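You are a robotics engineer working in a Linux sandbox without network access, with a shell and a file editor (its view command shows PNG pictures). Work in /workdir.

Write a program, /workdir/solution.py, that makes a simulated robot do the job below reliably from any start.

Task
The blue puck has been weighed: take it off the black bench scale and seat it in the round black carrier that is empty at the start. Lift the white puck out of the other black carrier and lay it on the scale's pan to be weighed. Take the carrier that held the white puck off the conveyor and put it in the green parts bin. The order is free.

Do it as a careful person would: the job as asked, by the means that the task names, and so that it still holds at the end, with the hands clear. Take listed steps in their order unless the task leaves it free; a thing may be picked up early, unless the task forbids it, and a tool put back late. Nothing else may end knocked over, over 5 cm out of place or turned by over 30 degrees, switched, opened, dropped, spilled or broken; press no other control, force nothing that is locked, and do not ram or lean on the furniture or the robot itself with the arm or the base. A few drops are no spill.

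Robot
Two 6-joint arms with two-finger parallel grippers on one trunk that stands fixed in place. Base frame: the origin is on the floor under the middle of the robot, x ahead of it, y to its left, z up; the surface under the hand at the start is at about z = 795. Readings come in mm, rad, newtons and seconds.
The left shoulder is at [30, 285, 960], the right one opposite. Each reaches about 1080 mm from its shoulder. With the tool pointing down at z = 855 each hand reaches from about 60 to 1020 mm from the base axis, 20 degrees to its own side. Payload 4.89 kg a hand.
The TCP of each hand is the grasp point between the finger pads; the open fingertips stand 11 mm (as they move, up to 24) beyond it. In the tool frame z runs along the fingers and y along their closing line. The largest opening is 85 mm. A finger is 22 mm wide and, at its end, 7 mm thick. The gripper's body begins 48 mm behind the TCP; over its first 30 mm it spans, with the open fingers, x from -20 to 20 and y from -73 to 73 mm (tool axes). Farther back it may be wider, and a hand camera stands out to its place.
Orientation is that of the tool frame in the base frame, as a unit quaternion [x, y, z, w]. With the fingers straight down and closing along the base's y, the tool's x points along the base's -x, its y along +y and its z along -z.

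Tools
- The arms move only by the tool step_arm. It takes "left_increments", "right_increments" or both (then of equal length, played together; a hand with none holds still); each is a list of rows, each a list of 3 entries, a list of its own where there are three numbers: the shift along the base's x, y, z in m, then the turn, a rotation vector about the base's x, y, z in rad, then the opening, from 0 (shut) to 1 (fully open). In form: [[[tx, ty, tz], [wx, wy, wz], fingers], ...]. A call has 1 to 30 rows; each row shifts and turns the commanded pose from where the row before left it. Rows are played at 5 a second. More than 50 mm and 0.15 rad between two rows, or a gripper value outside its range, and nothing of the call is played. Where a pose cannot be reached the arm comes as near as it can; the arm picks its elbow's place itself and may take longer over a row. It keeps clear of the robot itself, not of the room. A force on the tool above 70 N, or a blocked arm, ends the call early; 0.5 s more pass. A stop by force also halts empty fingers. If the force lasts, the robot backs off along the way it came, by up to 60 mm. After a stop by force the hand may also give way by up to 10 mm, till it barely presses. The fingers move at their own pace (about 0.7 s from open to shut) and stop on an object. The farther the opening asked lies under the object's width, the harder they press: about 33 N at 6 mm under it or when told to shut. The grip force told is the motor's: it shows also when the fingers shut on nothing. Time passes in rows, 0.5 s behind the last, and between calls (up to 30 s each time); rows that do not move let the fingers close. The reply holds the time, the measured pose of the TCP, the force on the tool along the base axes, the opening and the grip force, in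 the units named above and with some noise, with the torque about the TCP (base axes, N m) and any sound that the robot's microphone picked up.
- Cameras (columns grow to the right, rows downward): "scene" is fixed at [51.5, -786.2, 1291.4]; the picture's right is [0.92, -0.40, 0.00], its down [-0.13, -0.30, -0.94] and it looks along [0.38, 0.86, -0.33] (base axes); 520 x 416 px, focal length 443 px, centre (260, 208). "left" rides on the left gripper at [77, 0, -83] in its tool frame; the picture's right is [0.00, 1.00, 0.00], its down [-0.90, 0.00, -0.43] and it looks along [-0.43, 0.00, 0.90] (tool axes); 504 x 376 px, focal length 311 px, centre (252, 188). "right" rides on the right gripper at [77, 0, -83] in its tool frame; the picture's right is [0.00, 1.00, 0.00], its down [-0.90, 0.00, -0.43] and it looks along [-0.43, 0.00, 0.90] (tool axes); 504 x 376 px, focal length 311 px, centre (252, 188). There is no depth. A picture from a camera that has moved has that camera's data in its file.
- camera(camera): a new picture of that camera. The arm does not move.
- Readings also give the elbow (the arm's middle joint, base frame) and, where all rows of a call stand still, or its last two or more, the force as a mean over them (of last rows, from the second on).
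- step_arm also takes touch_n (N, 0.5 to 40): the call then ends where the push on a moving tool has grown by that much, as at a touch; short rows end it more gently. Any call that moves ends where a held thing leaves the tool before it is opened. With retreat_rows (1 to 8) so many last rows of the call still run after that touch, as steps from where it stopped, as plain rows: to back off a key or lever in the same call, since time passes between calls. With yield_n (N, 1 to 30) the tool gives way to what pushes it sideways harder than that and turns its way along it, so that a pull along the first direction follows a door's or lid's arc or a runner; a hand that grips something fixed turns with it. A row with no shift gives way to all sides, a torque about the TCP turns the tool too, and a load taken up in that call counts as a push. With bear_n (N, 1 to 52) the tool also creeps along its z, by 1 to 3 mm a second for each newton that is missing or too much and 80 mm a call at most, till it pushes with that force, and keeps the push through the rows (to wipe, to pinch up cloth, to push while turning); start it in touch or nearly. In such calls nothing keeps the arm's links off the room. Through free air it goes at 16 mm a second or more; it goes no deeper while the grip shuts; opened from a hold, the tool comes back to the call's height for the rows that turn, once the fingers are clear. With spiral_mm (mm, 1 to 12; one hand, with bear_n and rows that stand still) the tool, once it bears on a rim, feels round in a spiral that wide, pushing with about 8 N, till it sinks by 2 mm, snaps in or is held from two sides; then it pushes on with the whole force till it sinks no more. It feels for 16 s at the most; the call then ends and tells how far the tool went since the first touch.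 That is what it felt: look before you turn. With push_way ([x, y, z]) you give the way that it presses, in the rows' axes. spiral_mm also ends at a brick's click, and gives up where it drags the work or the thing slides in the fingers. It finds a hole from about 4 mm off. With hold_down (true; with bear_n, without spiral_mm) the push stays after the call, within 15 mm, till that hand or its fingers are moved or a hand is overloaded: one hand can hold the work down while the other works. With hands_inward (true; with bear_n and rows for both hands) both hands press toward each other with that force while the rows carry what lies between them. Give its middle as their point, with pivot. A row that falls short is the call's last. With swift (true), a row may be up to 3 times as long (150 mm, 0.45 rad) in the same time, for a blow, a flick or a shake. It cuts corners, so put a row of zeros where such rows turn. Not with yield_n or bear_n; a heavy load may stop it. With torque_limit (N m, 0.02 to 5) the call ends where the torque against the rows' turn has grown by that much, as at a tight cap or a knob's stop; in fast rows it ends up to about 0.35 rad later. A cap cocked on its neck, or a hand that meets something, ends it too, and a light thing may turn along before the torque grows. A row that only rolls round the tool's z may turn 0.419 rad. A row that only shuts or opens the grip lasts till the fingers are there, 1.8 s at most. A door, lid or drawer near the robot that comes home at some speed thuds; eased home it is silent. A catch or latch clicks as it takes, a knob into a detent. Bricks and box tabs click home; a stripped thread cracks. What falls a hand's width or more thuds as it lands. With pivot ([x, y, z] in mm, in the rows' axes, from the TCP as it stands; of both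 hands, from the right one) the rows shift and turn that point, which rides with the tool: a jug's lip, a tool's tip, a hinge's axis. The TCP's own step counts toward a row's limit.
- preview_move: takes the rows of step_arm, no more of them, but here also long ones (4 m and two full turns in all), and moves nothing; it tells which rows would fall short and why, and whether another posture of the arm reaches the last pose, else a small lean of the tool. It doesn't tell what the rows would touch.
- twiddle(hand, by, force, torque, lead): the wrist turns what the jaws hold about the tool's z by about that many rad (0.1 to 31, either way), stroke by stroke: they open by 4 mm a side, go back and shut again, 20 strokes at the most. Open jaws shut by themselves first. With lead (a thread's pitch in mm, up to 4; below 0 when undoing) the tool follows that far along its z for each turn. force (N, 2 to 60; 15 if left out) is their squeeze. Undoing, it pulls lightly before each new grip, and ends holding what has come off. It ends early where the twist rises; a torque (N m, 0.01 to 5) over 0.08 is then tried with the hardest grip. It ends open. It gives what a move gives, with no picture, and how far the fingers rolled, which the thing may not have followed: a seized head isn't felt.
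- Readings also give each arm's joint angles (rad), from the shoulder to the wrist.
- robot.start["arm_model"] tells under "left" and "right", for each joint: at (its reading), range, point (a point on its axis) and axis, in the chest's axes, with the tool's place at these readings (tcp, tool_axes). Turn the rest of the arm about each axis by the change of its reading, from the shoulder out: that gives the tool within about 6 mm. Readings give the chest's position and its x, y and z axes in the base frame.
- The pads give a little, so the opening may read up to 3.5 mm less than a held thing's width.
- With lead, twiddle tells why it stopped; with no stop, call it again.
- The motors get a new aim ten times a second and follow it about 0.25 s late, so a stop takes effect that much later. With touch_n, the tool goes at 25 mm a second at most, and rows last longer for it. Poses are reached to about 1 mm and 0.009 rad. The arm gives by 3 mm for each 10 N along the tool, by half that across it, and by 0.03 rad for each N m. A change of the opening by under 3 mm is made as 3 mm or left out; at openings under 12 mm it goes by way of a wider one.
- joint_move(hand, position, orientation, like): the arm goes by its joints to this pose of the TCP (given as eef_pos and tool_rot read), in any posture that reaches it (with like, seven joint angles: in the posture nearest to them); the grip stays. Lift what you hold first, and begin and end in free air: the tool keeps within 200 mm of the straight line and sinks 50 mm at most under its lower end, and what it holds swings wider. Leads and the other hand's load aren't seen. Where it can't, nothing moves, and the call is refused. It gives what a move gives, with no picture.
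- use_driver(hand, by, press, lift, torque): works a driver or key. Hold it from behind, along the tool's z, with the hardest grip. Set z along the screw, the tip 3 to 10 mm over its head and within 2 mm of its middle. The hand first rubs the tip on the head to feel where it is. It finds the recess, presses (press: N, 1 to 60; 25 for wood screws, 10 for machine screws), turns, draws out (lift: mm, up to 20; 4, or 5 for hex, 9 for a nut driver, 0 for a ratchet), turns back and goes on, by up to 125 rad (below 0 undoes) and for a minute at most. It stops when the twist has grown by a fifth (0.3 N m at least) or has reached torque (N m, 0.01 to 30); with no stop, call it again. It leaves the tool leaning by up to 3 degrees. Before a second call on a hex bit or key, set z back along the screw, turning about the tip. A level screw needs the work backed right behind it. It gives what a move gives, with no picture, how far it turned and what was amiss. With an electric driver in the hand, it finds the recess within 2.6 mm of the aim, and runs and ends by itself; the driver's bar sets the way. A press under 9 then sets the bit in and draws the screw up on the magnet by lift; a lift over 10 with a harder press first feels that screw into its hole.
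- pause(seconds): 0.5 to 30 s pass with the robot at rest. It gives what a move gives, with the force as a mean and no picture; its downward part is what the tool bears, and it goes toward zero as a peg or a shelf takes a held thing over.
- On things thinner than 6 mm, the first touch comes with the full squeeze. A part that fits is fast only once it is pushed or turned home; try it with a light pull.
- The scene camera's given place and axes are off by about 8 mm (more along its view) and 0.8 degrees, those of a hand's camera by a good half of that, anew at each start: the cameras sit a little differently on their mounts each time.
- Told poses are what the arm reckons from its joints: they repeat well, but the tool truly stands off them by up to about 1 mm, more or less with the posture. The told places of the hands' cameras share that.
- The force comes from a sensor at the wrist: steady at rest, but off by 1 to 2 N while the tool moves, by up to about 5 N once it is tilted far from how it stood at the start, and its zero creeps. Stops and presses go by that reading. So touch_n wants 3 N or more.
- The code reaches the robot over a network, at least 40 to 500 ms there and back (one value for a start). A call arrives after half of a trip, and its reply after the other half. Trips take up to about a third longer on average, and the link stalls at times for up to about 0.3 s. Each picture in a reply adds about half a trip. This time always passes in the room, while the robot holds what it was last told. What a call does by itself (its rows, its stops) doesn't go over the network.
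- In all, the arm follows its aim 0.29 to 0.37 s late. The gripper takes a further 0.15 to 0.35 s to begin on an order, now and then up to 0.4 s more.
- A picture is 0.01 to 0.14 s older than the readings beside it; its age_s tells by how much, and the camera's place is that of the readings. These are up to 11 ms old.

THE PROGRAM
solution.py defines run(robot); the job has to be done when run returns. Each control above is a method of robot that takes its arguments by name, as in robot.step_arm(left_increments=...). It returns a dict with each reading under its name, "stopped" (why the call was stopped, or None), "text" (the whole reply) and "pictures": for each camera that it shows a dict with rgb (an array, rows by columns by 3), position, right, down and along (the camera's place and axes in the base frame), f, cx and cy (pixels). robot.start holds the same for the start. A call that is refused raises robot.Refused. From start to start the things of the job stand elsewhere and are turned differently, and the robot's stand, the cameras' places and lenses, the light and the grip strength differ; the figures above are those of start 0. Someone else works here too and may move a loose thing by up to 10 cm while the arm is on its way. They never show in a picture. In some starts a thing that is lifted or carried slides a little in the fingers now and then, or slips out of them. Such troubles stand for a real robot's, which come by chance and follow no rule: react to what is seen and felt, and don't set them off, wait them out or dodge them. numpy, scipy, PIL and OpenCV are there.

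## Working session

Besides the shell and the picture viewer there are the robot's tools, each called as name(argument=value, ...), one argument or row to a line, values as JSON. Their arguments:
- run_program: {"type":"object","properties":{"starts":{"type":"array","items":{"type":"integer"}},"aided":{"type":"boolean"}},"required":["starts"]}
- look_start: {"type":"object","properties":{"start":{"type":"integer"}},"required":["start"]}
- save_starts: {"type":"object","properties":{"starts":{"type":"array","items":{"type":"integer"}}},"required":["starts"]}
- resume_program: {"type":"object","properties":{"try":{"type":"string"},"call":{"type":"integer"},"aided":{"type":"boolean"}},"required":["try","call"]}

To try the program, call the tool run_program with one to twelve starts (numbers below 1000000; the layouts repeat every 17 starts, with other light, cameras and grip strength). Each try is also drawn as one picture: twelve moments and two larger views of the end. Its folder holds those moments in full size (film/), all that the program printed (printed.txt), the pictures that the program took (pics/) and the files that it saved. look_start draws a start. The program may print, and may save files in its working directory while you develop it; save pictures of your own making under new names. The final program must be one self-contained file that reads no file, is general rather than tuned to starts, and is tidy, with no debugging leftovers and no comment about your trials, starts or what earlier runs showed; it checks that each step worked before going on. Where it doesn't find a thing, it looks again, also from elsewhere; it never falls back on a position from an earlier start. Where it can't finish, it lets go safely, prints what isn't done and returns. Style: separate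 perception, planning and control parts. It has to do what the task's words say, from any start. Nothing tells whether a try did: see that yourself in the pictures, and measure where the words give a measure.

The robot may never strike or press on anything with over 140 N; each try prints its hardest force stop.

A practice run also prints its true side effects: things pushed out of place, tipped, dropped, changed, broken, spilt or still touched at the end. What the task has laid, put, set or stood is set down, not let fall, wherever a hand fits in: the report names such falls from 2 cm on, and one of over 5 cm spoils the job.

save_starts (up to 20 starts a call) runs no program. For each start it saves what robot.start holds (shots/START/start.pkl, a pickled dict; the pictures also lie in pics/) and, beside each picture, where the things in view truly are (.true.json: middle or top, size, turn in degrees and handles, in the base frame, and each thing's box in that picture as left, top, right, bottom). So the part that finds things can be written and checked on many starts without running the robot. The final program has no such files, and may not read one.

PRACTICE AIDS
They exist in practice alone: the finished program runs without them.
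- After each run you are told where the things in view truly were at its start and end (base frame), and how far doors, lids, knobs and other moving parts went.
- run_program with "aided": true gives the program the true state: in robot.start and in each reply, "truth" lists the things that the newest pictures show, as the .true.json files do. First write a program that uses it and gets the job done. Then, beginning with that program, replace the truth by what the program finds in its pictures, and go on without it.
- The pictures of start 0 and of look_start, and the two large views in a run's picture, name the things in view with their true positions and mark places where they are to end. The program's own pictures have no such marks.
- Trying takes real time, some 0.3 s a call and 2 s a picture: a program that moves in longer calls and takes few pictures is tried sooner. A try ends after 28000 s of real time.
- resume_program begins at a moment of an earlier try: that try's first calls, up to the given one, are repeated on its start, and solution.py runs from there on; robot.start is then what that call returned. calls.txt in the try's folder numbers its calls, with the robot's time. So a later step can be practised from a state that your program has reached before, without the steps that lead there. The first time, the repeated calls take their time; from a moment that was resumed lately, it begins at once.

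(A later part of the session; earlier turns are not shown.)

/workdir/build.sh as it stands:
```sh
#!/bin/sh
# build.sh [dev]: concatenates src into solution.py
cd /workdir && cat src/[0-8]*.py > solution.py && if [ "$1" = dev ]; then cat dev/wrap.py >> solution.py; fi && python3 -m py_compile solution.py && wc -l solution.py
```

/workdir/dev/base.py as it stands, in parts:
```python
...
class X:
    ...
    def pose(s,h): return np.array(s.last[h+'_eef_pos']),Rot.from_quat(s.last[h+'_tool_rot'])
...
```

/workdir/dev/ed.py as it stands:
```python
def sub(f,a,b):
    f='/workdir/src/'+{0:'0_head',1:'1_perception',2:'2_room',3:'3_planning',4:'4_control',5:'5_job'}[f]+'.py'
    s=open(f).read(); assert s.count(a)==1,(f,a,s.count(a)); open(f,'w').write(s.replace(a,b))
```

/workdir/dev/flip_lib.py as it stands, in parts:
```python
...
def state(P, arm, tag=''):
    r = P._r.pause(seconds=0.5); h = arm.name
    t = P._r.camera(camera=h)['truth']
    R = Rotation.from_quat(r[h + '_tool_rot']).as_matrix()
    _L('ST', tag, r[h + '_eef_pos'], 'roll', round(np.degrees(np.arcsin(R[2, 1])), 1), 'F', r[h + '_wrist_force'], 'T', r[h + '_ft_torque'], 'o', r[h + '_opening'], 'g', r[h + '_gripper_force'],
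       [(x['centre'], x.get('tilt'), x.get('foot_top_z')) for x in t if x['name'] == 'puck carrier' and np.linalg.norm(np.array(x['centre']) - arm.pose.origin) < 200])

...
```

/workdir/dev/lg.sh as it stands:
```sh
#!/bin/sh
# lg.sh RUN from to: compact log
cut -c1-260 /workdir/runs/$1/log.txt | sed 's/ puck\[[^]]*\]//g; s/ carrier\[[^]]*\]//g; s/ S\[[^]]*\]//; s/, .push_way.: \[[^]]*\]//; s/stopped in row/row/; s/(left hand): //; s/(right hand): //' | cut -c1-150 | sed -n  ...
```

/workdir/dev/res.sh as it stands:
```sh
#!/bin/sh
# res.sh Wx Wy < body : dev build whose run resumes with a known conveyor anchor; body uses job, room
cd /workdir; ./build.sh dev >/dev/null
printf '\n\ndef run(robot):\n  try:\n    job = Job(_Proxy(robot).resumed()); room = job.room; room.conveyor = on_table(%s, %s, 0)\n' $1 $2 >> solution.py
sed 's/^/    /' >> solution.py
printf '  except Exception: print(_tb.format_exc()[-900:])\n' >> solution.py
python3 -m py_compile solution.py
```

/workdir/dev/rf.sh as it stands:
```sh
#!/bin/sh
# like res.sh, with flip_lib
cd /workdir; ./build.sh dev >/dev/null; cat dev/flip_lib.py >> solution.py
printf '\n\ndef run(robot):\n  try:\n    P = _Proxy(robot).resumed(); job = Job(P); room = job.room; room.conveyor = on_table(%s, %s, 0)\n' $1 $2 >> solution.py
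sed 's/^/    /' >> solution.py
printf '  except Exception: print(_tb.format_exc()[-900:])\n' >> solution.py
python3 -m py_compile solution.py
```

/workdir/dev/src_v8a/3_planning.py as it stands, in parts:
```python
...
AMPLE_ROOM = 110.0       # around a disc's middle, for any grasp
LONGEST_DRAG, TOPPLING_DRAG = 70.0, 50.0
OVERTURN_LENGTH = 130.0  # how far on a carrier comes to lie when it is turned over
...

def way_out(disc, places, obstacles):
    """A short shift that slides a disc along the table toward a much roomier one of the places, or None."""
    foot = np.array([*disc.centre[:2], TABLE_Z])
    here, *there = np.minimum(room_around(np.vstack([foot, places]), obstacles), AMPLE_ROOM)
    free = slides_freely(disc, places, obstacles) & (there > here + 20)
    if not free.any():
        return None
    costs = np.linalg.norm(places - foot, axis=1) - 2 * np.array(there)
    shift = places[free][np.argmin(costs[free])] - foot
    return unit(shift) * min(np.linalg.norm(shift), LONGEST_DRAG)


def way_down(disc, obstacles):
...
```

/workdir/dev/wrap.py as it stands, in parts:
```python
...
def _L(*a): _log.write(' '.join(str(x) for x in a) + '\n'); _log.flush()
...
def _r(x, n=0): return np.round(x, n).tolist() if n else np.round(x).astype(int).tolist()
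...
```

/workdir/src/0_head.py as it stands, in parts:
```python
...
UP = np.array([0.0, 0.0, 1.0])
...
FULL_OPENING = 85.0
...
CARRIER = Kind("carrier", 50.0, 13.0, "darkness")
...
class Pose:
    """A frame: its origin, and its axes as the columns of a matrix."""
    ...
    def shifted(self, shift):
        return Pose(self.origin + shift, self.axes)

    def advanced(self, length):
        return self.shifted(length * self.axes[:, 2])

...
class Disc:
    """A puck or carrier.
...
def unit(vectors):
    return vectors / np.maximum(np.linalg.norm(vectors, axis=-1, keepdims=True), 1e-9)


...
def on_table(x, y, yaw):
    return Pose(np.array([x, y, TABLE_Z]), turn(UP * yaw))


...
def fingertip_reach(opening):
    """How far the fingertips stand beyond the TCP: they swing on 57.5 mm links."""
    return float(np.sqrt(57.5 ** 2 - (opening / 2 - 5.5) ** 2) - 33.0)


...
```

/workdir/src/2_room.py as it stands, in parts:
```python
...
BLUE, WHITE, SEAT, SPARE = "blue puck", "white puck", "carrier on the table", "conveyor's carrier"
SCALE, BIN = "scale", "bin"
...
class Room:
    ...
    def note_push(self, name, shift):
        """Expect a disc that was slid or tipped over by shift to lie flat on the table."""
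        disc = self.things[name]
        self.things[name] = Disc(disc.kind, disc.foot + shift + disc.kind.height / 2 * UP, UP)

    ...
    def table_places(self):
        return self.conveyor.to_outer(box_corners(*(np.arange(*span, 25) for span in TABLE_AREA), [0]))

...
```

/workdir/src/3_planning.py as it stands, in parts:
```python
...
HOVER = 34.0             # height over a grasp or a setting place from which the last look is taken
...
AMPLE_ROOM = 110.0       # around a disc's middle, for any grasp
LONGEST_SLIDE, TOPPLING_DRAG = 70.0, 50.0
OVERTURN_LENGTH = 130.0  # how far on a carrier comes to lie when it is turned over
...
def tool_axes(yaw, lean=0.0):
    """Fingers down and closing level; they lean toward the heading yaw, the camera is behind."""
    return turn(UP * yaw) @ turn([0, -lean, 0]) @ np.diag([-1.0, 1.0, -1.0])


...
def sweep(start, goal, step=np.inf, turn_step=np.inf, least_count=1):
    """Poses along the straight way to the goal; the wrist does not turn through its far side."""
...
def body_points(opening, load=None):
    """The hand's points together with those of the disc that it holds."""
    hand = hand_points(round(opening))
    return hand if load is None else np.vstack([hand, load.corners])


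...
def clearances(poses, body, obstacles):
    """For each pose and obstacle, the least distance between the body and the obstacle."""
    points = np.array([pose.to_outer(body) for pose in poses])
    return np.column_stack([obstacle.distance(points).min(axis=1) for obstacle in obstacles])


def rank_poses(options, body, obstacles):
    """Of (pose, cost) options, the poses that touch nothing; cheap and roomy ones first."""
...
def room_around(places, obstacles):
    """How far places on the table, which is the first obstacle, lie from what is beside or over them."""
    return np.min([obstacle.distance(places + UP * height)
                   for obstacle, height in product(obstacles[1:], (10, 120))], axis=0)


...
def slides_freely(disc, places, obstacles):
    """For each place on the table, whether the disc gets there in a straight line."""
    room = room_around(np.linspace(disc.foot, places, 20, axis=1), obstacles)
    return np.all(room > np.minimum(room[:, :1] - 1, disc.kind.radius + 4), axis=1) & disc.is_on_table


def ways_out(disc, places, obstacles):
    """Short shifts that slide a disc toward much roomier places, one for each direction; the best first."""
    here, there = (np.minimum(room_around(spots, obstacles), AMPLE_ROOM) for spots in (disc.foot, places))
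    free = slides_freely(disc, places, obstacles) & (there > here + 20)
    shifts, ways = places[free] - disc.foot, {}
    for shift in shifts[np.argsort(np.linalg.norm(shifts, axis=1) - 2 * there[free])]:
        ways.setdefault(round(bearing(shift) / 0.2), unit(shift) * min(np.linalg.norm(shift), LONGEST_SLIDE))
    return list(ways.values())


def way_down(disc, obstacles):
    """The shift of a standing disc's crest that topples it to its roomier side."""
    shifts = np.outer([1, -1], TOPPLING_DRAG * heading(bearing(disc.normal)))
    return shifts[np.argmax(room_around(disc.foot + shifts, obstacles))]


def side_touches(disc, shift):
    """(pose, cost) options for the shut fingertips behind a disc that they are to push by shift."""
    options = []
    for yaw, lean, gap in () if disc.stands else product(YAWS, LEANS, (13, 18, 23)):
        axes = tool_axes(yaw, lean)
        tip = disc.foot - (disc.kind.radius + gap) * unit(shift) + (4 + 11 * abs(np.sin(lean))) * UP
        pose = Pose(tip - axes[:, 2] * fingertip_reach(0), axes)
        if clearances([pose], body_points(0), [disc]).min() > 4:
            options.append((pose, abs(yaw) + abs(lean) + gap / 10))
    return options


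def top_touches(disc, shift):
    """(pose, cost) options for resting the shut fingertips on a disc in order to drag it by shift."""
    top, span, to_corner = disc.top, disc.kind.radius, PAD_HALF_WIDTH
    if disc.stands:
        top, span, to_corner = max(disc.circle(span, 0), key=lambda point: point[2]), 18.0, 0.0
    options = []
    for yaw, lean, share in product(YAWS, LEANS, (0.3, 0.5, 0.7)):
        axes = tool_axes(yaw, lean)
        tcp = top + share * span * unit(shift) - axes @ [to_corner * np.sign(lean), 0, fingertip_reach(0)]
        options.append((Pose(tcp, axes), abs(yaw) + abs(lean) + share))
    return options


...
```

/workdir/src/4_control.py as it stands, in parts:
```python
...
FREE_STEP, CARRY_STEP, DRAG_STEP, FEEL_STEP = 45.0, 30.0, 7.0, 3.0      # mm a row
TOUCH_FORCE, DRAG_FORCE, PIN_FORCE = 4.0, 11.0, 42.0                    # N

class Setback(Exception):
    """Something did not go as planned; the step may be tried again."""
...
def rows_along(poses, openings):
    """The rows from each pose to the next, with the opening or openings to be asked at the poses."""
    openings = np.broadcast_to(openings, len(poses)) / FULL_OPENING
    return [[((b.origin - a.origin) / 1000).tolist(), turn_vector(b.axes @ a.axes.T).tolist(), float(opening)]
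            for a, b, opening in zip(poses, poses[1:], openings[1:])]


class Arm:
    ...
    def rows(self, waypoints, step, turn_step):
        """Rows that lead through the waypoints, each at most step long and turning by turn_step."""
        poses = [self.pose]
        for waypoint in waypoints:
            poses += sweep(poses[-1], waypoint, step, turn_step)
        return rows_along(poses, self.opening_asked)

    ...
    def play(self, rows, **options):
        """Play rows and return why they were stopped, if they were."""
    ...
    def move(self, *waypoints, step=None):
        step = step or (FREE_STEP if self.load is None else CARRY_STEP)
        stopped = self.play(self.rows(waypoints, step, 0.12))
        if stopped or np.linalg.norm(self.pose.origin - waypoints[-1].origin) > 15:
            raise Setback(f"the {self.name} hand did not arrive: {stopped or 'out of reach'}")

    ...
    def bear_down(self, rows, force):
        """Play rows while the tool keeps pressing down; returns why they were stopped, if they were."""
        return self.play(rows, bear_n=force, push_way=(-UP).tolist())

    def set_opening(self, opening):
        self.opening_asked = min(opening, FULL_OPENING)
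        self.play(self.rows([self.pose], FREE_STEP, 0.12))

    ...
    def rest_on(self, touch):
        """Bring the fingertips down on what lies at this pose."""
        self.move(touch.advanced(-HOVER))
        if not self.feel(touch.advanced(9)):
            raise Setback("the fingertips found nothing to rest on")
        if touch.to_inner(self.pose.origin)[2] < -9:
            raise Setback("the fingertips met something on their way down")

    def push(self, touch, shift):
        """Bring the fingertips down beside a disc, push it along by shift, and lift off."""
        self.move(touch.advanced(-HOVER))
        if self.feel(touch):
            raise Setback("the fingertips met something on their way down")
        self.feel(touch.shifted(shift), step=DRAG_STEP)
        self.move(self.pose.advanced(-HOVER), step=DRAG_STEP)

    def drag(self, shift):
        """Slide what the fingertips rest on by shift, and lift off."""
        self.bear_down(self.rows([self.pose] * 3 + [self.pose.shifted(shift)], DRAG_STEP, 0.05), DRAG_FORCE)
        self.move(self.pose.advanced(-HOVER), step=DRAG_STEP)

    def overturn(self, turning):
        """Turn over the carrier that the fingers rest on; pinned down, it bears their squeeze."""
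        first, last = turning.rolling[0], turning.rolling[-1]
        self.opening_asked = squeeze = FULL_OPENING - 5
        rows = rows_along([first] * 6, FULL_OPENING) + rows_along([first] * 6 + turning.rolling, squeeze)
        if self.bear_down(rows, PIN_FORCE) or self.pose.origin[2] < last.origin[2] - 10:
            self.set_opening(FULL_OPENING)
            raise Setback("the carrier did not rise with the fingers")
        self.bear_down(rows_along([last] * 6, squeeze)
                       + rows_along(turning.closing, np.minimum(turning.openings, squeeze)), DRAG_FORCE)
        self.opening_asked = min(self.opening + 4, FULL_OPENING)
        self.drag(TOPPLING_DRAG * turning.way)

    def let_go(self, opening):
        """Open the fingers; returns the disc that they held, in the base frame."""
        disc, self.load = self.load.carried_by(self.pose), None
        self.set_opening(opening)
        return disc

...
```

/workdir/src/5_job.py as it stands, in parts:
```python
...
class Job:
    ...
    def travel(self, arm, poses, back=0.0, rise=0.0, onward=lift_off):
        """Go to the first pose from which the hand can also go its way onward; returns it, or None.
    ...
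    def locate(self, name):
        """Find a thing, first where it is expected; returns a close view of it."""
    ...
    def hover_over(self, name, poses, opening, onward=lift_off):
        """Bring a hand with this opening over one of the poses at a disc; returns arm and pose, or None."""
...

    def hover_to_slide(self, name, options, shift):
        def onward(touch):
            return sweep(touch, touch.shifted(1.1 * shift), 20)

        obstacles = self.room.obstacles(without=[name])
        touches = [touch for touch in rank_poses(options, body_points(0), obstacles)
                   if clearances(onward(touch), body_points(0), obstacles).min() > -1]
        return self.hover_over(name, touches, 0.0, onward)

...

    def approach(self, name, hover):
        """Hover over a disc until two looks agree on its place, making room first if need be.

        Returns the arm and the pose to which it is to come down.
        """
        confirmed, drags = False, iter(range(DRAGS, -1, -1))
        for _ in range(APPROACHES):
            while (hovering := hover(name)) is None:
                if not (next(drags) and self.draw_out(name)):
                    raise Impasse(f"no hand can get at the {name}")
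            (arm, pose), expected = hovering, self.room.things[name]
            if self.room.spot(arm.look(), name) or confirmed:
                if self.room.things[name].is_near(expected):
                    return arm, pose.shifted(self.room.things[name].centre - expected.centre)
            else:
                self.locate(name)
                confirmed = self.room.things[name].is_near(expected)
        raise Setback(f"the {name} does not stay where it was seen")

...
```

```bash
cd /workdir && grep -n "bear_n\|PIC" runs/029_start49/log.txt | cut -c1-170 | head -14; dev/lg.sh 058_start49 110 260 | grep "touch_n\|PIC" | cut -c1-140 | awk '/PIC/{k=$0; sub(/.*\| /,"",k); sub(/ .*bin.*/,"",k); split($0,a,"K\\["); print "   K[" substr(a[2],1,18); next} {print}' | uniq | head -50
```

```text
2:3 PIC 0 left [776.1, 90.8, 1004.4]  | puck[369, -189, 812] carrier[370, -190, 803] puck[588, -137, 822] K[772, 91, 801]180 S[570, -135, 804] bin[414, 150, 857]
5:6 PIC 1 left [383.9, 152.1, 1185.7]  | puck[369, -189, 812] carrier[370, -190, 803] puck[588, -137, 822] K[772, 91, 801]180 bin[414, 150, 857]
9:10 PIC 2 left [737.6, 121.3, 861.9]  | puck[369, -189, 812] carrier[370, -190, 803] puck[588, -137, 822] K[772, 91, 801]180 S[570, -135, 804] bin[414, 150, 857]
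17:17 PIC 3 left [779.3, 94.2, 1002.2]  | puck[369, -189, 812] carrier[370, -190, 803] puck[588, -137, 822] K[772, 91, 801]180 S[570, -135, 804] bin[414, 150, 857]
20:20 PIC 4 left [386.6, 152.1, 1185.0]  | puck[369, -189, 812] carrier[370, -190, 803] puck[588, -137, 822] K[772, 91, 801]180 bin[414, 150, 857]
25:25 t176.4 left 16 {'bear_n': 8.0, 'push_way': [-0.0, -0.0, -1.0]} [638.6, 88.5, 824.6] yaw 15 tip 30 F [2.9, 2.8, 1.8] o 0.0 
29:30 PIC 5 left [670.9, 90.6, 1001.1]  | puck[369, -189, 812] carrier[370, -190, 803] puck[588, -137, 822] K[737, 94, 801]180 S[570, -135, 804] bin[414, 150, 857]
32:33 PIC 6 left [742.9, 97.0, 1001.5]  | puck[369, -189, 812] carrier[370, -190, 803] puck[588, -137, 822] K[737, 94, 801]180 S[570, -135, 804] bin[414, 150, 857]
35:36 PIC 7 left [695.2, 93.5, 839.7]  | puck[369, -189, 812] carrier[370, -190, 803] puck[588, -137, 822] K[737, 94, 801]180 S[570, -135, 804] bin[414, 150, 857] K[370, 
46:46 PIC 8 left [741.8, 95.8, 1003.0]  | puck[369, -189, 812] carrier[370, -190, 803] puck[588, -137, 822] K[767, 94, 801]180 S[570, -135, 804] bin[414, 150, 857]
49:49 PIC 9 left [385.7, 152.6, 1184.8]  | puck[369, -189, 812] carrier[370, -190, 803] puck[588, -137, 822] K[767, 94, 801]180 bin[414, 150, 857]
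53:53 PIC 10 left [736.9, 127.0, 861.5]  | puck[369, -189, 812] carrier[370, -190, 803] puck[588, -137, 822] K[767, 94, 801]180 S[570, -135, 804] bin[414, 150, 857]
61:60 PIC 11 left [775.4, 96.9, 1000.8]  | puck[369, -189, 812] carrier[370, -190, 803] puck[588, -137, 822] K[767, 94, 801]180 S[570, -135, 804] bin[414, 150, 857]
64:63 PIC 12 left [385.1, 152.9, 1184.6]  | puck[369, -189, 812] carrier[370, -190, 803] puck[588, -137, 822] K[767, 94, 801]180 bin[414, 150, 857]
   K[771, 37, 801]180 b
155 t424.3 left 15 {'touch_n': 4.0} [740.3, 45.7, 833.2] yaw 0 tip 22 F [3.0, 1.9, 2.7] o 0.0 row 15 the force on the tool changed by as muc
   K[771, 37, 801]180 b
173 t468.3 left 15 {'touch_n': 4.0} [740.2, 45.4, 833.2] yaw 0 tip 22 F [2.3, 1.8, 2.8] o 0.0 row 14 the force on the tool changed by as muc
   K[771, 36, 801]180 b
191 t512.5 left 15 {'touch_n': 4.0} [740.7, 44.1, 833.1] yaw 0 tip 22 F [2.8, 2.1, 3.0] o 0.0 row 15 the force on the tool changed by as muc
   K[770, 35, 801]180 b
   K[770, 35, 801]180 
   K[770, 35, 801]180 b
239 t577.7 left 13 {'touch_n': 4.0} [729.2, 13.0, 833.0] yaw -45 tip 22 F [0.7, 0.9, 1.9] o 24.7 row 13 the force on the tool changed by as 
   K[771, 35, 801]180 b
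257 t619.0 left 15 {'touch_n': 4.0} [740.6, 44.0, 833.2] yaw 0 tip 22 F [2.5, 2.0, 2.3] o 0.0 row 15 the force on the tool changed by as muc
   K[770, 35, 801]180 b
275 t662.1 right 12 {'touch_n': 4.0} [776.1, -34.6, 824.0] yaw 0 tip 42 F [-1.5, 0.9, -0.5] o 0.0 
276 t666.2 right 12 {'touch_n': 4.0} [753.2, 38.5, 823.8] yaw 0 tip 42 F [-1.2, -0.8, -0.6] o 0.0 
   K[763, 99, 801]180 b
291 t706.9 right 12 {'touch_n': 4.0} [770.0, 30.7, 823.8] yaw 15 tip 42 F [-1.5, 0.7, -0.3] o 0.0 
292 t710.2 right 11 {'touch_n': 4.0} [753.3, 79.7, 825.2] yaw 15 tip 42 F [-1.5, 0.8, -0.4] o 0.0 row 9 the force on the tool changed by as 
   K[757, 141, 801]180 
```

```bash
cd /workdir && sed -n 21,26p runs/029_start49/log.txt | cut -c1-150; cat > dev/b_drag.txt <<'EOF'
room.things[BIN] = on_table(416.9, 152.2, np.radians(16.7)); room.things[SCALE] = on_table(571, -135, 0)
room.things[SPARE] = Disc(CARRIER, np.array([772, 91.5, 801.5]), UP)
job.parked.add(job.right); arm = job.left
c = room.things[SPARE].centre
def where():
    t = P._r.camera(camera='left')['truth']
    return np.array(([x['centre'] for x in t if x['name'] == 'puck carrier' and x['centre'][0] > 600] + [c])[0], float)
for force, share, yaw, lean, o, step, zig in ((8, 0.3, 15, 30, 0, 7, 0), (8, 0.3, 0, 22, 0, 7, 6), (8, 0.3, 0, 12, 50, 7, 0), (8, 0.3, 0, 12, 0, 25, 0), (30, 0.3, 0, 22, 0, 7, 0), (8, 0.7, 0, 0, 0, 7, 0), (8, 0.3, 15, 30, 0, 7, 0)):
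    arm.set_opening(o)
    axes = tool_axes(np.radians(yaw), np.radians(lean))
    touch = Pose(np.array([c[0] - share * 50, c[1], 808]) - axes @ [11 * (lean > 0), 0, fingertip_reach(o)], axes)
    if job.travel(arm, [touch], back=HOVER) is None: _L('ST no way', force, share, lean); continue
    arm.rest_on(touch)
    L = 28 - 50 * (share - 0.3)
    path = [arm.pose.shifted([-L * k / 6, zig * (-1) ** k * (k < 6), 0]) for k in range(1, 7)] if zig else [arm.pose.shifted([-L, 0, 0])]
    arm.play(arm.rows([arm.pose] * 3 + path, step, 0.05), bear_n=force, push_way=[0, 0, -1], hold_down=True)
    state(P, arm, f'{force} {share} {yaw} {lean} {o} {step} {zig}')
    arm.move(arm.pose.advanced(-HOVER), step=DRAG_STEP); n = where(); _L('ST    moved', n - c); c = n
EOF
dev/rf.sh 897 114 < dev/b_drag.txt
```

```text
   spot bin [416.2, 150.9, 795.0] yaw 16.9 0.0s
21 t165.0 left 1  [386.4, 152.0, 1184.7] yaw 0 tip 0 F [-0.2, 1.2, -0.3] o 0.0 
23 t168.7 left 13  [745.8, 90.0, 868.4] yaw 15 tip 30 F [2.3, 2.4, 2.8] o 0.0 
24 t172.3 left 15 {'touch_n': 4.0} [745.8, 90.3, 832.9] yaw 15 tip 30 F [2.9, 3.3, 3.0] o 0.0 stopped in row 14 (left hand): the force on the tool cha
25 t176.4 left 16 {'bear_n': 8.0, 'push_way': [-0.0, -0.0, -1.0]} [638.6, 88.5, 824.6] yaw 15 tip 30 F [2.9, 2.8, 1.8] o 0.0 
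26 t177.5 left 1  [638.4, 88.7, 858.7] yaw 15 tip 30 F [2.8, 2.4, 1.5] o 0.0 
```

resume_program(
  try="028_start49",
  call=104,
  aided=true,
)

```text
start 49: the program ran to its end; ended at 207 s after 52 calls; force stops 0; side effects: none; picture: runs/059_start49/film.png
truly, at the start (base frame, mm): puck middle [588.0, -135.0, 822.0], turned -90.0 degrees; carrier top [370.0, -190.0, 803.0], turned -78.0 degrees; puck middle [896.0, 114.0, 963.0], turned -90.0 degrees; bench scale pan top [588.0, -135.0, 813.0], turned -90.0 degrees; puck carrier middle [896.0, 114.0, 952.0], turned -90.0 degrees; good bin top [414.0, 150.0, 799.0], turned 106.0 degrees; bench scale tare button middle [484.0, -190.0, 814.0], slid to -0.0 (shut 0.0, open 2.0); parts bin middle [414.0, 150.0, 857.0], turned 106.0 degrees; bench scale middle [570.0, -135.0, 804.0], turned -90.0 degrees; puck carrier middle [370.0, -190.0, 801.0], turned -78.0 degrees; start button middle [789.0, -355.0, 874.0], slid to -0.0 (shut 0.0, open 4.0); stop button middle [789.0, -417.0, 874.0], slid to -0.0 (shut 0.0, open 4.0)
truly, at the end (base frame, mm): puck middle [369.0, -189.0, 812.0], turned -94.0 degrees; carrier top [370.0, -190.0, 803.0], turned -78.0 degrees; puck middle [588.0, -137.0, 822.0], turned -86.0 degrees; bench scale pan top [588.0, -135.0, 813.0], turned -90.0 degrees; puck carrier middle [741.0, 84.0, 801.0], turned -104.0 degrees; bench scale middle [570.0, -135.0, 804.0], turned -90.0 degrees; parts bin middle [414.0, 150.0, 857.0], turned 106.0 degrees; bench scale tare button middle [484.0, -190.0, 814.0], slid to -0.0 (shut 0.0, open 2.0); stop button middle [789.0, -417.0, 874.0], slid to -0.0 (shut 0.0, open 4.0); reset button middle [789.0, -479.0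, 874.0], slid to -0.0 (shut 0.0, open 4.0); start button middle [789.0, -355.0, 874.0], slid to -0.0 (shut 0.0, open 4.0); jog button middle [789.0, -541.0, 874.0], slid to -0.0 (shut 0.0, open 4.0); read button middle [789.0, -603.0, 874.0], slid to -0.0 (shut 0.0, open 4.0); puck carrier middle [370.0, -190.0, 801.0], turned -78.0 degrees
truly, parts that move: bench scale tare button slides from 0 (shut) to 2 (open) mm: -0 at the start, -0 to -0 on the way, -0 at the end; start button slides from 0 (shut) to 4 (open) mm: -0 at the start, -0 to -0 on the way, -0 at the end; stop button slides from 0 (shut) to 4 (open) mm: -0 at the start, -0 to -0 on the way, -0 at the end; reset button slides from 0 (shut) to 4 (open) mm: -0 at the start, -0 to -0 on the way, -0 at the end; jog button slides from 0 (shut) to 4 (open) mm: -0 at the start, -0 to -0 on the way, -0 at the end; read button slides from 0 (shut) to 4 (open) mm: -0 at the start, -0 to -0 on the way, -0 at the end
Traceback (most recent call last):
  File "solution.py", line 1922, in run
    arm.move(arm.pose.advanced(-HOVER), step=DRAG_STEP); n = where(); _L('ST    moved', n - c); c = n
    ~~~~~~~~^^^^^^^^^^^^^^^^^^^^^^^^^^^^^^^^^^^^^^^^^^^
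  File "solution.py", line 1301, in move
    raise Setback(f"the {self.name} hand did not arrive: {stopped or 'out of reach'}")
<run_path>.Setback: the left hand did not arrive: out of reach
```

```bash
cd /workdir && grep "^ST\|no way\|PRINT" runs/059_start49/log.txt | cut -c1-170
```

```text
ST 8 0.3 15 30 0 7 0 [729.6, 91.4, 832.8] roll -0.3 F [5.4, 3.1, 8.3] T [-0.38, 0.44, -0.17] o 0.0 g 28.6 [([772.0, 91.0, 801.0], 180, [795.0, 808.0])]
ST    moved [ 0.  -0.5 -0.5]
ST 8 0.3 0 22 0 7 6 [731.6, 89.4, 833.1] roll -0.1 F [4.0, -0.7, 7.4] T [-0.35, 0.31, -0.14] o 0.0 g 29.2 [([770.0, 85.0, 801.0], 180, [795.0, 808.0])]
ST    moved [-2. -6.  0.]
ST 8 0.3 0 12 50 7 0 [734.4, 85.4, 829.1] roll -0.2 F [2.2, 2.2, 6.8] T [-0.18, 0.27, -0.02] o 50.4 g 1.4 [([770.0, 84.0, 801.0], 180, [795.0, 808.0])]
ST    moved [ 0. -1.  0.]
ST 8 0.3 0 12 0 25 0 [735.0, 84.7, 832.4] roll -0.2 F [5.5, 1.7, 8.1] T [-0.23, 0.2, -0.08] o 0.0 g 28.5 [([770.0, 84.0, 801.0], 180, [795.0, 808.0])]
ST    moved [0. 0. 0.]
ST 30 0.3 0 22 0 7 0 [734.2, 83.3, 832.8] roll -0.2 F [11.6, 1.7, 29.5] T [-0.37, 0.27, -0.19] o 0.0 g 28.7 [([748.0, 83.0, 801.0], 180, [795.0, 808.0])]
PRINT Traceback (most recent call last):
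```

```bash
cd /workdir; cd dev && python3 - <<'EOF'
from ed import sub
import re
p='/workdir/src/3_planning.py'; s=open(p).read()
a=s.index('def ways_out('); b=s.index('def way_down(')
s=s[:a]+'''def way_out(disc, places, obstacles):
    """A short shift that slides a disc along the table toward a much roomier one of the places, or None."""
    here, there = (np.minimum(room_around(spots, obstacles), AMPLE_ROOM) for spots in (disc.foot, places))
    free = slides_freely(disc, places, obstacles) & (there > here + 20)
    if not free.any():
        return None
    shifts = places[free] - disc.foot
    shift = shifts[np.argmin(np.linalg.norm(shifts, axis=1) - 2 * there[free])]
    return unit(shift) * min(np.linalg.norm(shift), LONGEST_DRAG)


'''+s[b:]
a=s.index('def side_touches('); b=s.index('def top_touches(')
s=s[:a]+s[b:]
s=s.replace('LONGEST_SLIDE','LONGEST_DRAG')
open(p,'w').write(s)
p='/workdir/src/4_control.py'; s=open(p).read()
a=s.index('    def push('); b=s.index('    def overturn(')
s=s[:a]+'''    def drag(self, shift, force):
        """Draw what the fingertips rest on along by shift, and lift off."""
        rows = self.rows([self.pose] * 5 + [self.pose.shifted(shift)], DRAG_STEP, 0.05)
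        self.bear_down(rows, force)
        self.play(self.rows([self.pose.advanced(-HOVER - 10)], DRAG_STEP, 0.05))

'''+s[b:]
s=s.replace('self.drag(TOPPLING_DRAG * turning.way)','self.drag(TOPPLING_DRAG * turning.way, LIGHT_FORCE)').replace('DRAG_FORCE','LIGHT_FORCE')
open(p,'w').write(s)
p='/workdir/src/5_job.py'; s=open(p).read()
a=s.index('    def hover_to_slide('); b=s.index('    def approach(')
s=s[:a]+'''    def hover_to_drag(self, name, shift):
        def onward(touch):
            return sweep(touch, touch.shifted(shift), 20)

        obstacles, hand = self.room.obstacles(without=[name]), body_points(0)
        touches = [touch for touch in rank_poses(top_touches(self.room.things[name], shift), hand, obstacles)
                   if clearances(onward(touch), hand, obstacles).min() > -1]
        return self.hover_over(name, touches, 0.0, onward)

    def draw_out(self, name):
        """Topple a disc that stands, or slide one that lies into the open; returns whether that was tried."""
        if self.room.things[name].stands:
            self.locate(name)
        disc, obstacles = self.room.things[name], self.room.obstacles(without=[name])
        places = self.room.table_places()
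        shift = way_down(disc, obstacles) if disc.stands else way_out(disc, places, obstacles)
        if shift is None or (hovering := self.hover_to_drag(name, shift)) is None:
            return False
        arm, touch = hovering
        arm.rest_on(touch)
        arm.drag(shift, LIGHT_FORCE if disc.stands else PIN_FORCE)
        self.room.note_push(name, shift)
        self.locate(name)
        return True

'''+s[b:]
open(p,'w').write(s)
EOF
cd ..; grep -n "LIGHT_FORCE, " src/4_control.py; dev/res.sh 897 114 < dev/b_49.txt
```

```text
7:TOUCH_FORCE, LIGHT_FORCE, PIN_FORCE = 4.0, 11.0, 42.0                    # N
```

resume_program(
  try="028_start49",
  call=104,
  aided=true,
)

```text
start 49: the program ran to its end; ended at 468 s after 212 calls; force stops 0; side effects: none; picture: runs/060_start49/film.png
truly, at the start (base frame, mm): puck middle [588.0, -135.0, 822.0], turned -90.0 degrees; carrier top [370.0, -190.0, 803.0], turned -78.0 degrees; puck middle [896.0, 114.0, 963.0], turned -90.0 degrees; bench scale pan top [588.0, -135.0, 813.0], turned -90.0 degrees; puck carrier middle [896.0, 114.0, 952.0], turned -90.0 degrees; good bin top [414.0, 150.0, 799.0], turned 106.0 degrees; bench scale tare button middle [484.0, -190.0, 814.0], slid to -0.0 (shut 0.0, open 2.0); parts bin middle [414.0, 150.0, 857.0], turned 106.0 degrees; bench scale middle [570.0, -135.0, 804.0], turned -90.0 degrees; puck carrier middle [370.0, -190.0, 801.0], turned -78.0 degrees; start button middle [789.0, -355.0, 874.0], slid to -0.0 (shut 0.0, open 4.0); stop button middle [789.0, -417.0, 874.0], slid to -0.0 (shut 0.0, open 4.0)
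truly, at the end (base frame, mm): puck middle [369.0, -189.0, 812.0], turned -94.0 degrees; carrier top [370.0, -190.0, 803.0], turned -78.0 degrees; puck middle [588.0, -137.0, 822.0], turned -86.0 degrees; bench scale pan top [588.0, -135.0, 813.0], turned -90.0 degrees; puck carrier middle [429.0, 160.0, 805.0], turned 114.0 degrees; good bin top [414.0, 150.0, 799.0], turned 106.0 degrees; stop button middle [789.0, -417.0, 874.0], slid to -0.0 (shut 0.0, open 4.0); reset button middle [789.0, -479.0, 874.0], slid to -0.0 (shut 0.0, open 4.0); start button middle [789.0, -355.0, 874.0], slid to -0.0 (shut 0.0, open 4.0); jog button middle [789.0, -541.0, 874.0], slid to -0.0 (shut 0.0, open 4.0); parts bin middle [414.0, 150.0, 857.0], turned 106.0 degrees; read button middle [789.0, -603.0, 874.0], slid to -0.0 (shut 0.0, open 4.0)
truly, parts that move: bench scale tare button slides from 0 (shut) to 2 (open) mm: -0 at the start, -0 to -0 on the way, -0 at the end; start button slides from 0 (shut) to 4 (open) mm: -0 at the start, -0 to -0 on the way, -0 at the end; stop button slides from 0 (shut) to 4 (open) mm: -0 at the start, -0 to -0 on the way, -0 at the end; reset button slides from 0 (shut) to 4 (open) mm: -0 at the start, -0 to -0 on the way, -0 at the end; jog button slides from 0 (shut) to 4 (open) mm: -0 at the start, -0 to -0 on the way, -0 at the end; read button slides from 0 (shut) to 4 (open) mm: -0 at the start, -0 to -0 on the way, -0 at the end; direction switch turns from -30 (shut) to 30 (open) degrees: -30 at the start, -30 to -30 on the way, -30 at the end
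Setback: the fingers met something on their way down to the conveyor's carrier.
Setback: the fingers met something on their way down to the conveyor's carrier.
Setback: the conveyor's carrier slipped out of the fingers.
Setback: the conveyor's carrier slipped out of the fingers.
[]
```

```bash
cd /workdir && dev/lg.sh 060_start49 34 100
```

```text
45 PIC 8 left [386.4, 153.5, 1184.7]  | K[772, 91, 801]180 bin[414, 150, 857]
   spot bin [416.9, 152.2, 795.0] yaw 16.7 0.0s
46 t197.2 left 1  [386.4, 153.5, 1184.7] yaw 0 tip 0 F [0.1, 0.3, 0.3] o 0.0 
48 t200.9 left 13  [736.6, 90.7, 864.8] yaw 0 tip 22 F [2.6, 1.9, 1.9] o 0.0 
49 t202.0 left 1  [736.6, 90.7, 864.9] yaw 0 tip 22 F [2.3, 2.0, 2.0] o 0.0 
50 t205.7 left 15 {'touch_n': 4.0} [750.8, 90.4, 833.0] yaw 0 tip 22 F [2.8, 1.9, 3.0] o 0.0 row 15 the force on the tool changed by as much as was a
51 t209.8 left 16 {'bear_n': 42.0} [683.9, 87.6, 832.9] yaw 0 tip 24 F [6.1, 1.2, 42.9] o 0.0 
52 t212.1 left 7  [662.0, 89.2, 851.4] yaw 0 tip 22 F [2.3, 2.2, 1.5] o 0.0 
54 t214.2 left 5  [708.4, 91.8, 1002.1] yaw 0 tip 0 F [-0.3, 0.5, -0.1] o 0.0 
55 t216.2 left 1  [708.2, 91.1, 1002.7] yaw 0 tip 0 F [-0.4, 0.5, 0.1] o 85.3 
57 PIC 9 left [708.2, 91.1, 1002.7]  | K[701, 88, 801]180 bin[414, 150, 857]
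   spot conveyor's carrier [702.8, 88.1, 799.7] tilt 0 sup 0.97 0.0s
59 t219.9 left 4  [705.0, 76.9, 849.9] yaw 0 tip 12 F [1.4, 1.6, 0.9] o 85.3 
61 PIC 10 left [704.9, 77.0, 849.5]  | K[701, 88, 801]180 bin[414, 150, 857] K[370, -190, 801]
   spot conveyor's carrier [701.1, 87.8, 800.6] tilt 0 sup 0.92 0.0s
62 t222.5 left 1  [702.9, 76.1, 849.7] yaw 0 tip 13 F [1.4, 2.1, 0.7] o 85.3 
63 t226.1 left 15 {'touch_n': 4.0} [709.4, 78.0, 815.7] yaw 0 tip 13 F [1.6, 1.2, 1.5] o 85.3 row 14 the force on the tool changed by as much as was a
64 t233.1 left 29 {'bear_n': 42.0} [710.7, 125.6, 852.0] yaw 0 tip 56 F [-3.5, -4.7, 47.5] o 86.8 
65 t239.4 left 27 {'bear_n': 11.0} [706.8, 188.1, 861.0] yaw 0 tip 56 F [-2.4, 0.5, 2.1] o 24.4 
66 t243.1 left 13 {'bear_n': 11.0} [705.3, 236.7, 844.2] yaw 0 tip 56 F [-9.5, -4.0, 3.8] o 28.3 
67 t245.4 left 7  [697.1, 272.3, 867.6] yaw 0 tip 56 F [-2.0, 0.4, 2.1] o 28.3 
69 t248.6 left 10  [705.9, 219.1, 1003.2] yaw 0 tip 0 F [0.5, 0.0, -0.7] o 28.3 
70 t250.5 left 1  [705.9, 219.3, 1003.1] yaw 0 tip 0 F [0.6, 0.2, -0.8] o 85.3 
72 PIC 11 left [705.9, 219.3, 1003.1]  | K[698, 141, 801]180 bin[414, 150, 857]
   spot conveyor's carrier [700.0, 140.9, 799.8] tilt 0 sup 0.97 0.9s
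74 t254.4 left 2  [705.5, 142.4, 1000.5] yaw 0 tip 0 F [0.9, 0.9, 0.1] o 85.3 
76 PIC 12 left [705.5, 142.8, 1000.5]  | K[698, 141, 801]180 bin[414, 150, 857]
   spot conveyor's carrier [699.9, 141.1, 799.6] tilt 0 sup 0.99 0.0s
77 t258.7 left 1  [705.5, 142.8, 1000.5] yaw 0 tip 0 F [0.8, 1.6, 0.0] o 25.2 
79 t261.6 left 9  [661.1, 163.2, 859.5] yaw 60 tip 0 F [0.5, 1.2, 0.0] o 25.2 
81 PIC 13 left [661.1, 163.1, 859.6]  | K[698, 141, 801]180 bin[414, 150, 857]
   spot conveyor's carrier [697.4, 141.4, 800.1] tilt 0 sup 0.96 0.0s
82 t264.2 left 1  [659.5, 163.1, 859.5] yaw 60 tip 0 F [0.5, 0.7, 0.5] o 25.2 
83 t267.4 left 13 {'touch_n': 4.0} [659.6, 162.7, 830.8] yaw 60 tip 0 F [0.4, 1.6, 0.7] o 25.2 row 13 the force on the tool changed by as much as was 
PRINT Setback: the fingers met something on their way down to the conveyor's carrier.
84 t268.5 left 1  [658.9, 163.2, 850.4] yaw 60 tip 0 F [0.1, 1.0, 0.2] o 25.2 
86 t271.6 left 10  [702.3, 144.0, 1001.2] yaw 0 tip 0 F [0.4, 0.4, -0.4] o 25.2 
87 t273.7 left 1  [702.3, 144.1, 1001.4] yaw 0 tip 0 F [0.3, 0.4, -0.3] o 85.3 
89 PIC 14 left [702.3, 144.1, 1001.4]  | K[698, 141, 801]180 bin[414, 150, 857]
   spot conveyor's carrier [699.6, 140.8, 799.6] tilt 0 sup 0.99 0.0s
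91 t278.1 left 9  [387.0, 153.6, 1184.8] yaw 0 tip 0 F [0.6, 0.6, 0.2] o 85.3 
93 PIC 15 left [387.0, 153.5, 1185.1]  | K[698, 141, 801]180 bin[414, 150, 857]
   spot bin [416.9, 152.2, 795.0] yaw 16.7 0.0s
94 preview left left hand would fall short: row 15 (row 15: joint 3 at its end (1 is at the shoulder); short by 35.0 mm and 0.0 rad; no clear posture 
96 t283.9 left 12  [703.1, 152.9, 847.8] yaw -15 tip 5 F [0.0, -0.2, 0.7] o 85.3 
98 PIC 16 left [702.9, 152.8, 847.8]  | K[698, 141, 801]180 bin[414, 150, 857]
   spot conveyor's carrier [698.1, 140.0, 800.8] tilt 0 sup 0.96 0.0s
99 t286.4 left 1  [700.7, 151.3, 848.5] yaw -15 tip 5 F [-0.7, 0.1, -0.4] o 85.3 
100 t290.0 left 15 {'touch_n': 4.0} [701.0, 149.0, 814.2] yaw -15 tip 5 F [-0.4, 0.2, 0.9] o 85.3 row 15 the force on the tool changed by as much as w
101 t297.1 left 29 {'bear_n': 42.0} [691.5, 99.9, 852.9] yaw -14 tip 55 F [4.6, 4.7, 47.7] o 86.1 
102 t303.4 left 27 {'bear_n': 11.0} [673.7, 43.6, 895.3] yaw -15 tip 56 F [5.2, 3.5, 14.9] o 24.4 
103 t306.8 left 13 {'bear_n': 11.0} [660.5, -3.1, 886.1] yaw -15 tip 56 F [4.3, 3.5, 0.4] o 28.9 
104 t309.1 left 7  [651.2, -38.2, 911.3] yaw -15 tip 56 F [4.9, 4.1, 0.8] o 28.3 
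106 t312.1 left 9  [669.0, 15.6, 1003.4] yaw 0 tip 0 F [0.5, 0.1, -0.3] o 28.3 
107 t314.0 left 1  [669.4, 15.7, 1003.6] yaw 0 tip 0 F [0.1, 0.2, 0.0] o 85.3 
109 PIC 17 left [669.4, 15.7, 1003.6]  | K[670, 36, 801] bin[414, 150, 857] K[370, -190, 801]
   spot conveyor's carrier [671.5, 36.8, 801.0] tilt 2 sup 0.94 0.1s
110 t318.6 left 1  [669.4, 15.7, 1003.7] yaw 0 tip 0 F [0.0, 0.5, 0.3] o 25.2 
112 t321.9 left 11  [630.8, 25.3, 860.7] yaw -75 tip 2 F [0.4, 0.0, -0.2] o 25.2 
114 PIC 18 left [630.9, 25.4, 860.9]  | K[670, 36, 801] bin[414, 150, 857] K[370, -190, 801]
   spot conveyor's carrier [669.3, 35.4, 801.3] tilt 0 sup 0.93 0.1s
115 t324.6 left 1  [628.7, 24.9, 862.7] yaw -75 tip 2 F [0.1, 0.1, -0.2] o 25.2 
116 t328.2 left 13 {'touch_n': 4.0} [627.6, 23.1, 826.5] yaw -75 tip 2 F [0.1, 0.4, 1.0] o 25.2 row 13 the force on the tool changed by as much as was
117 t329.4 left 1  [627.6, 23.2, 826.6] yaw -75 tip 2 F [-0.2, 0.3, 0.7] o 25.2 
118 t330.8 left 1  [627.6, 23.2, 826.9] yaw -75 tip 2 F [0.0, 0.4, 0.2] o 12.0 
119 t332.1 left 2  [627.6, 23.1, 846.9] yaw -75 tip 2 F [0.4, 0.7, -1.2] o 12.0 
121 t336.5 left 29  [586.4, 16.8, 864.2] yaw -75 tip 4 F [0.9, 0.3, -0.4] o 0.0 row 5 the held thing left the tool; the commanded pose i
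```

```bash
cd /workdir; cd dev && python3 - <<'EOF'
from ed import sub
p='/workdir/src/4_control.py'; s=open(p).read()
a=s.index('    def overturn('); b=s.index('    def let_go(')
s=s[:a]+'''    def overturn(self, turning):
        """Turn over the carrier that the fingers rest on; pinned down, it bears their squeeze."""
        start, rolled, squeeze = turning.rolling[0], turning.rolling[-1], FULL_OPENING - 5
        stages = [([start] * 11 + turning.rolling, [FULL_OPENING] * 6 + [squeeze] * 24, PIN_FORCE),
                  ([rolled] * 5 + turning.closing, [squeeze] * 5 + [*turning.openings], LIGHT_FORCE)]
        for poses, openings, force in stages:
            self.bear_down(rows_along(poses, np.minimum(openings, FULL_OPENING)), force)
            self.opening_asked = min(self.opening + 4, FULL_OPENING)
            if self.pose.origin[2] < poses[-1].origin[2] - 12:
                raise Setback("the carrier did not rise with the fingers")
        self.drag(TOPPLING_DRAG * turning.way, LIGHT_FORCE)

'''+s[b:]
open(p,'w').write(s)
sub(4,'''        stages = [([start] * 11 + turning.rolling, [FULL_OPENING] * 6 + [squeeze] * 24, PIN_FORCE),
                  ([rolled] * 5 + turning.closing, [squeeze] * 5 + [*turning.openings], LIGHT_FORCE)]
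        for poses, openings, force in stages:
            self.bear_down(rows_along(poses, np.minimum(openings, FULL_OPENING)), force)
''','''        rolling = (rows_along([start] * 6, FULL_OPENING)
                   + rows_along([start] * 6 + turning.rolling, squeeze))
        closing = (rows_along([rolled] * 6, squeeze)
                   + rows_along(turning.closing, np.minimum(turning.openings, squeeze)))
        for rows, force, end in (rolling, PIN_FORCE, rolled), (closing, LIGHT_FORCE, turning.closing[-1]):
            self.bear_down(rows, force)
''')
sub(4,'poses[-1].origin[2] - 12','end.origin[2] - 12')
sub(4,'''        rows = self.rows([self.pose] * 5 + [self.pose.shifted(shift)], DRAG_STEP, 0.05)
        self.bear_down(rows, force)
        self.play(self.rows([self.pose.advanced(-HOVER - 10)], DRAG_STEP, 0.05))
''','''        self.bear_down(self.rows([self.pose] * 4 + [self.pose.shifted(shift)], DRAG_STEP, 0.05), force)
        self.play(self.rows([self.pose.advanced(-HOVER)], DRAG_STEP, 0.05))
''')
sub(4,'''        """Play rows while the tool keeps pressing down; returns why they were stopped, if they were."""
        return self.play(''','''        """Play rows while the tool keeps pressing down."""
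        self.play(''')
EOF
cd ..; sed -n '/def bear_down/,/def let_go/p' src/4_control.py; for s in 0 1 4; do echo s$s; tail -3 runs/032_start$s/calls.txt | head -1; grep -n "spot bin\|spot scale" runs/032_start$s/log.txt | head -2 | cut -c1-80; grep "PIC" runs/032_start$s/log.txt | tail -1 | cut -c1-250; done; cat dev/exp_drop.py | head -40
```

```text
    def bear_down(self, rows, force):
        """Play rows while the tool keeps pressing down."""
        self.play(rows, bear_n=force, push_way=(-UP).tolist())

    def set_opening(self, opening):
        self.opening_asked = min(opening, FULL_OPENING)
        self.play(self.rows([self.pose], FREE_STEP, 0.12))

    def take(self, name, disc, grip, grasp):
        """Come down to the grasp, shut the fingers, and check that they hold what they should."""
        self.move(grasp.advanced(-HOVER))
        self.feel(grasp.advanced(grip.probe))
        if grasp.to_inner(self.pose.origin)[2] < -2.5:
            raise Blocked(f"the fingers met something on their way down to the {name}")
        if grip.probe:
            self.move(self.pose.shifted(0.5 * UP))
        self.set_opening(0.0)
        if abs(self.opening - grip.width) > 4.5:
            raise Setback(f"the fingers missed the {name}")
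        held = disc.carried_by(self.pose.inverse())
        self.load, self.load_name = replace(held, normal=-np.sign(held.normal[2]) * held.normal), name
        self.load_width, self.grip = self.opening, grip

    def rest_on(self, touch):
        """Bring the fingertips down on what lies at this pose."""
        self.move(touch.advanced(-HOVER))
        if not self.feel(touch.advanced(9)):
            raise Setback("the fingertips found nothing to rest on")
        if touch.to_inner(self.pose.origin)[2] < -9:
            raise Setback("the fingertips met something on their way down")

    def drag(self, shift, force):
        """Draw what the fingertips rest on along by shift, and lift off."""
        self.bear_down(self.rows([self.pose] * 4 + [self.pose.shifted(shift)], DRAG_STEP, 0.05), force)
        self.play(self.rows([self.pose.advanced(-HOVER)], DRAG_STEP, 0.05))

    def overturn(self, turning):
        """Turn over the carrier that the fingers rest on; pinned down, it bears their squeeze."""
        start, rolled, squeeze = turning.rolling[0], turning.rolling[-1], FULL_OPENING - 5
        rolling = (rows_along([start] * 6, FULL_OPENING)
                   + rows_along([start] * 6 + turning.rolling, squeeze))
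        closing = (rows_along([rolled] * 6, squeeze)
                   + rows_along(turning.closing, np.minimum(turning.openings, squeeze)))
        for rows, force, end in (rolling, PIN_FORCE, rolled), (closing, LIGHT_FORCE, turning.closing[-1]):
            self.bear_down(rows, force)
            self.opening_asked = min(self.opening + 4, FULL_OPENING)
            if self.pose.origin[2] < end.origin[2] - 12:
                raise Setback("the carrier did not rise with the fingers")
        self.drag(TOPPLING_DRAG * turning.way, LIGHT_FORCE)

    def let_go(self, opening):
s0
128 160.8 s step_arm
5:   spot scale [474.1, -134.7, 795.0] yaw -0.0 0.5s
9:   spot bin [332.8, 181.1, 795.0] yaw 95.0 0.2s
127 PIC 22 left [646.5, 151.0, 860.3]  | puck[488, -135, 822] carrier[266, -159, 803] puck[590, 66, 804]180 K[681, 121, 801]180 bin[332, 181, 857] S[470, -135, 804]
s1
170 240.5 s step_arm
5:   spot scale [520.8, -37.5, 795.0] yaw -0.6 0.5s
9:   spot bin [492.9, 324.3, 795.0] yaw -128.2 0.2s
171 PIC 40 right [409.1, -624.7, 1171.8]  | puck[538, -35, 822] carrier[451, -211, 803] puck[825, 111, 804]180 K[768, 225, 801]180 bin[486, 321, 857]
s4
152 211.1 s step_arm
5:   spot scale [520.7, -37.2, 795.0] yaw -0.6 0.5s
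9:   spot bin [466.6, 373.4, 795.0] yaw 55.2 0.2s
151 PIC 30 left [624.4, 314.0, 859.6]  | puck[538, -35, 822] carrier[428, -229, 803] puck[615, 240, 804]180 K[584, 324, 801]180 bin[465, 367, 857] S[520, -35, 804] K[428, -229, 801]


def run(robot):
  try:
    import random
    P = _Proxy(robot); job = Job(P); room = job.room
    job.survey()
    rnd = random.Random(int(abs(robot.start['left_eef_pos'][0])*1000) + int(robot.start['pictures']['left']['rgb'].sum()))
    W = room.conveyor.origin
    for name in (WHITE, SPARE):
      for i in range(5):
        try:
            job.locate(name)
            arm = job.pick(name)
            if i:
                foot = W + UP*(BELT_Z - TABLE_Z + (8 if name == WHITE else 0)) + [-10, 0, 0]
                job.hover_to_set(arm, level_settings(arm.load, foot, tool_yaw(arm.pose)), ROUTE_MARGIN)
            goal = room.pan_middle() if name == WHITE else room.things[BIN].origin
            c = arm.load.carried_by(arm.pose).centre
            way = unit((goal - c) * [1, 1, 0]); R = arm.load.kind.radius
            xdrop = W[0] - 105 - rnd.uniform(-10, R)
            dist = (xdrop - c[0]) / way[0]
            n = max(1, int(round((dist - 55) / 30)))
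            rows = [[(way * (dist - 55) / n / 1000).tolist(), [0, 0, 0], 0.0]] * n
            rows += [[(way * 0.03).tolist(), [0, 0, 0], 1.0 if name == WHITE else 0.35]] * 4
            arm.opening_asked = FULL_OPENING if name == WHITE else 30
            held = arm.load; arm.load = None
            arm.play(rows)
            room.note_fall(name, held.carried_by(arm.pose))
            P.pause(seconds=4)
            _L('DROP', name, round(xdrop - W[0]))
            job.locate(name)
            d = room.things[name]
            _L('FOUND', name, _r(d.centre - W), round(np.degrees(d.tilt)), [t for t in P.truth if t['name'] == ('puck' if name == WHITE else 'puck carrier') and np.linalg.norm(np.array(t['centre']) - d.centre) < 20])
        except Impasse as e:
            _L('IMPASSE', name, e); job.recover(e); break
        except Missed as e:
            _L('MISSED', name, e); job.recover(e); break
        except Setback as e:
            job.recover(e)
```

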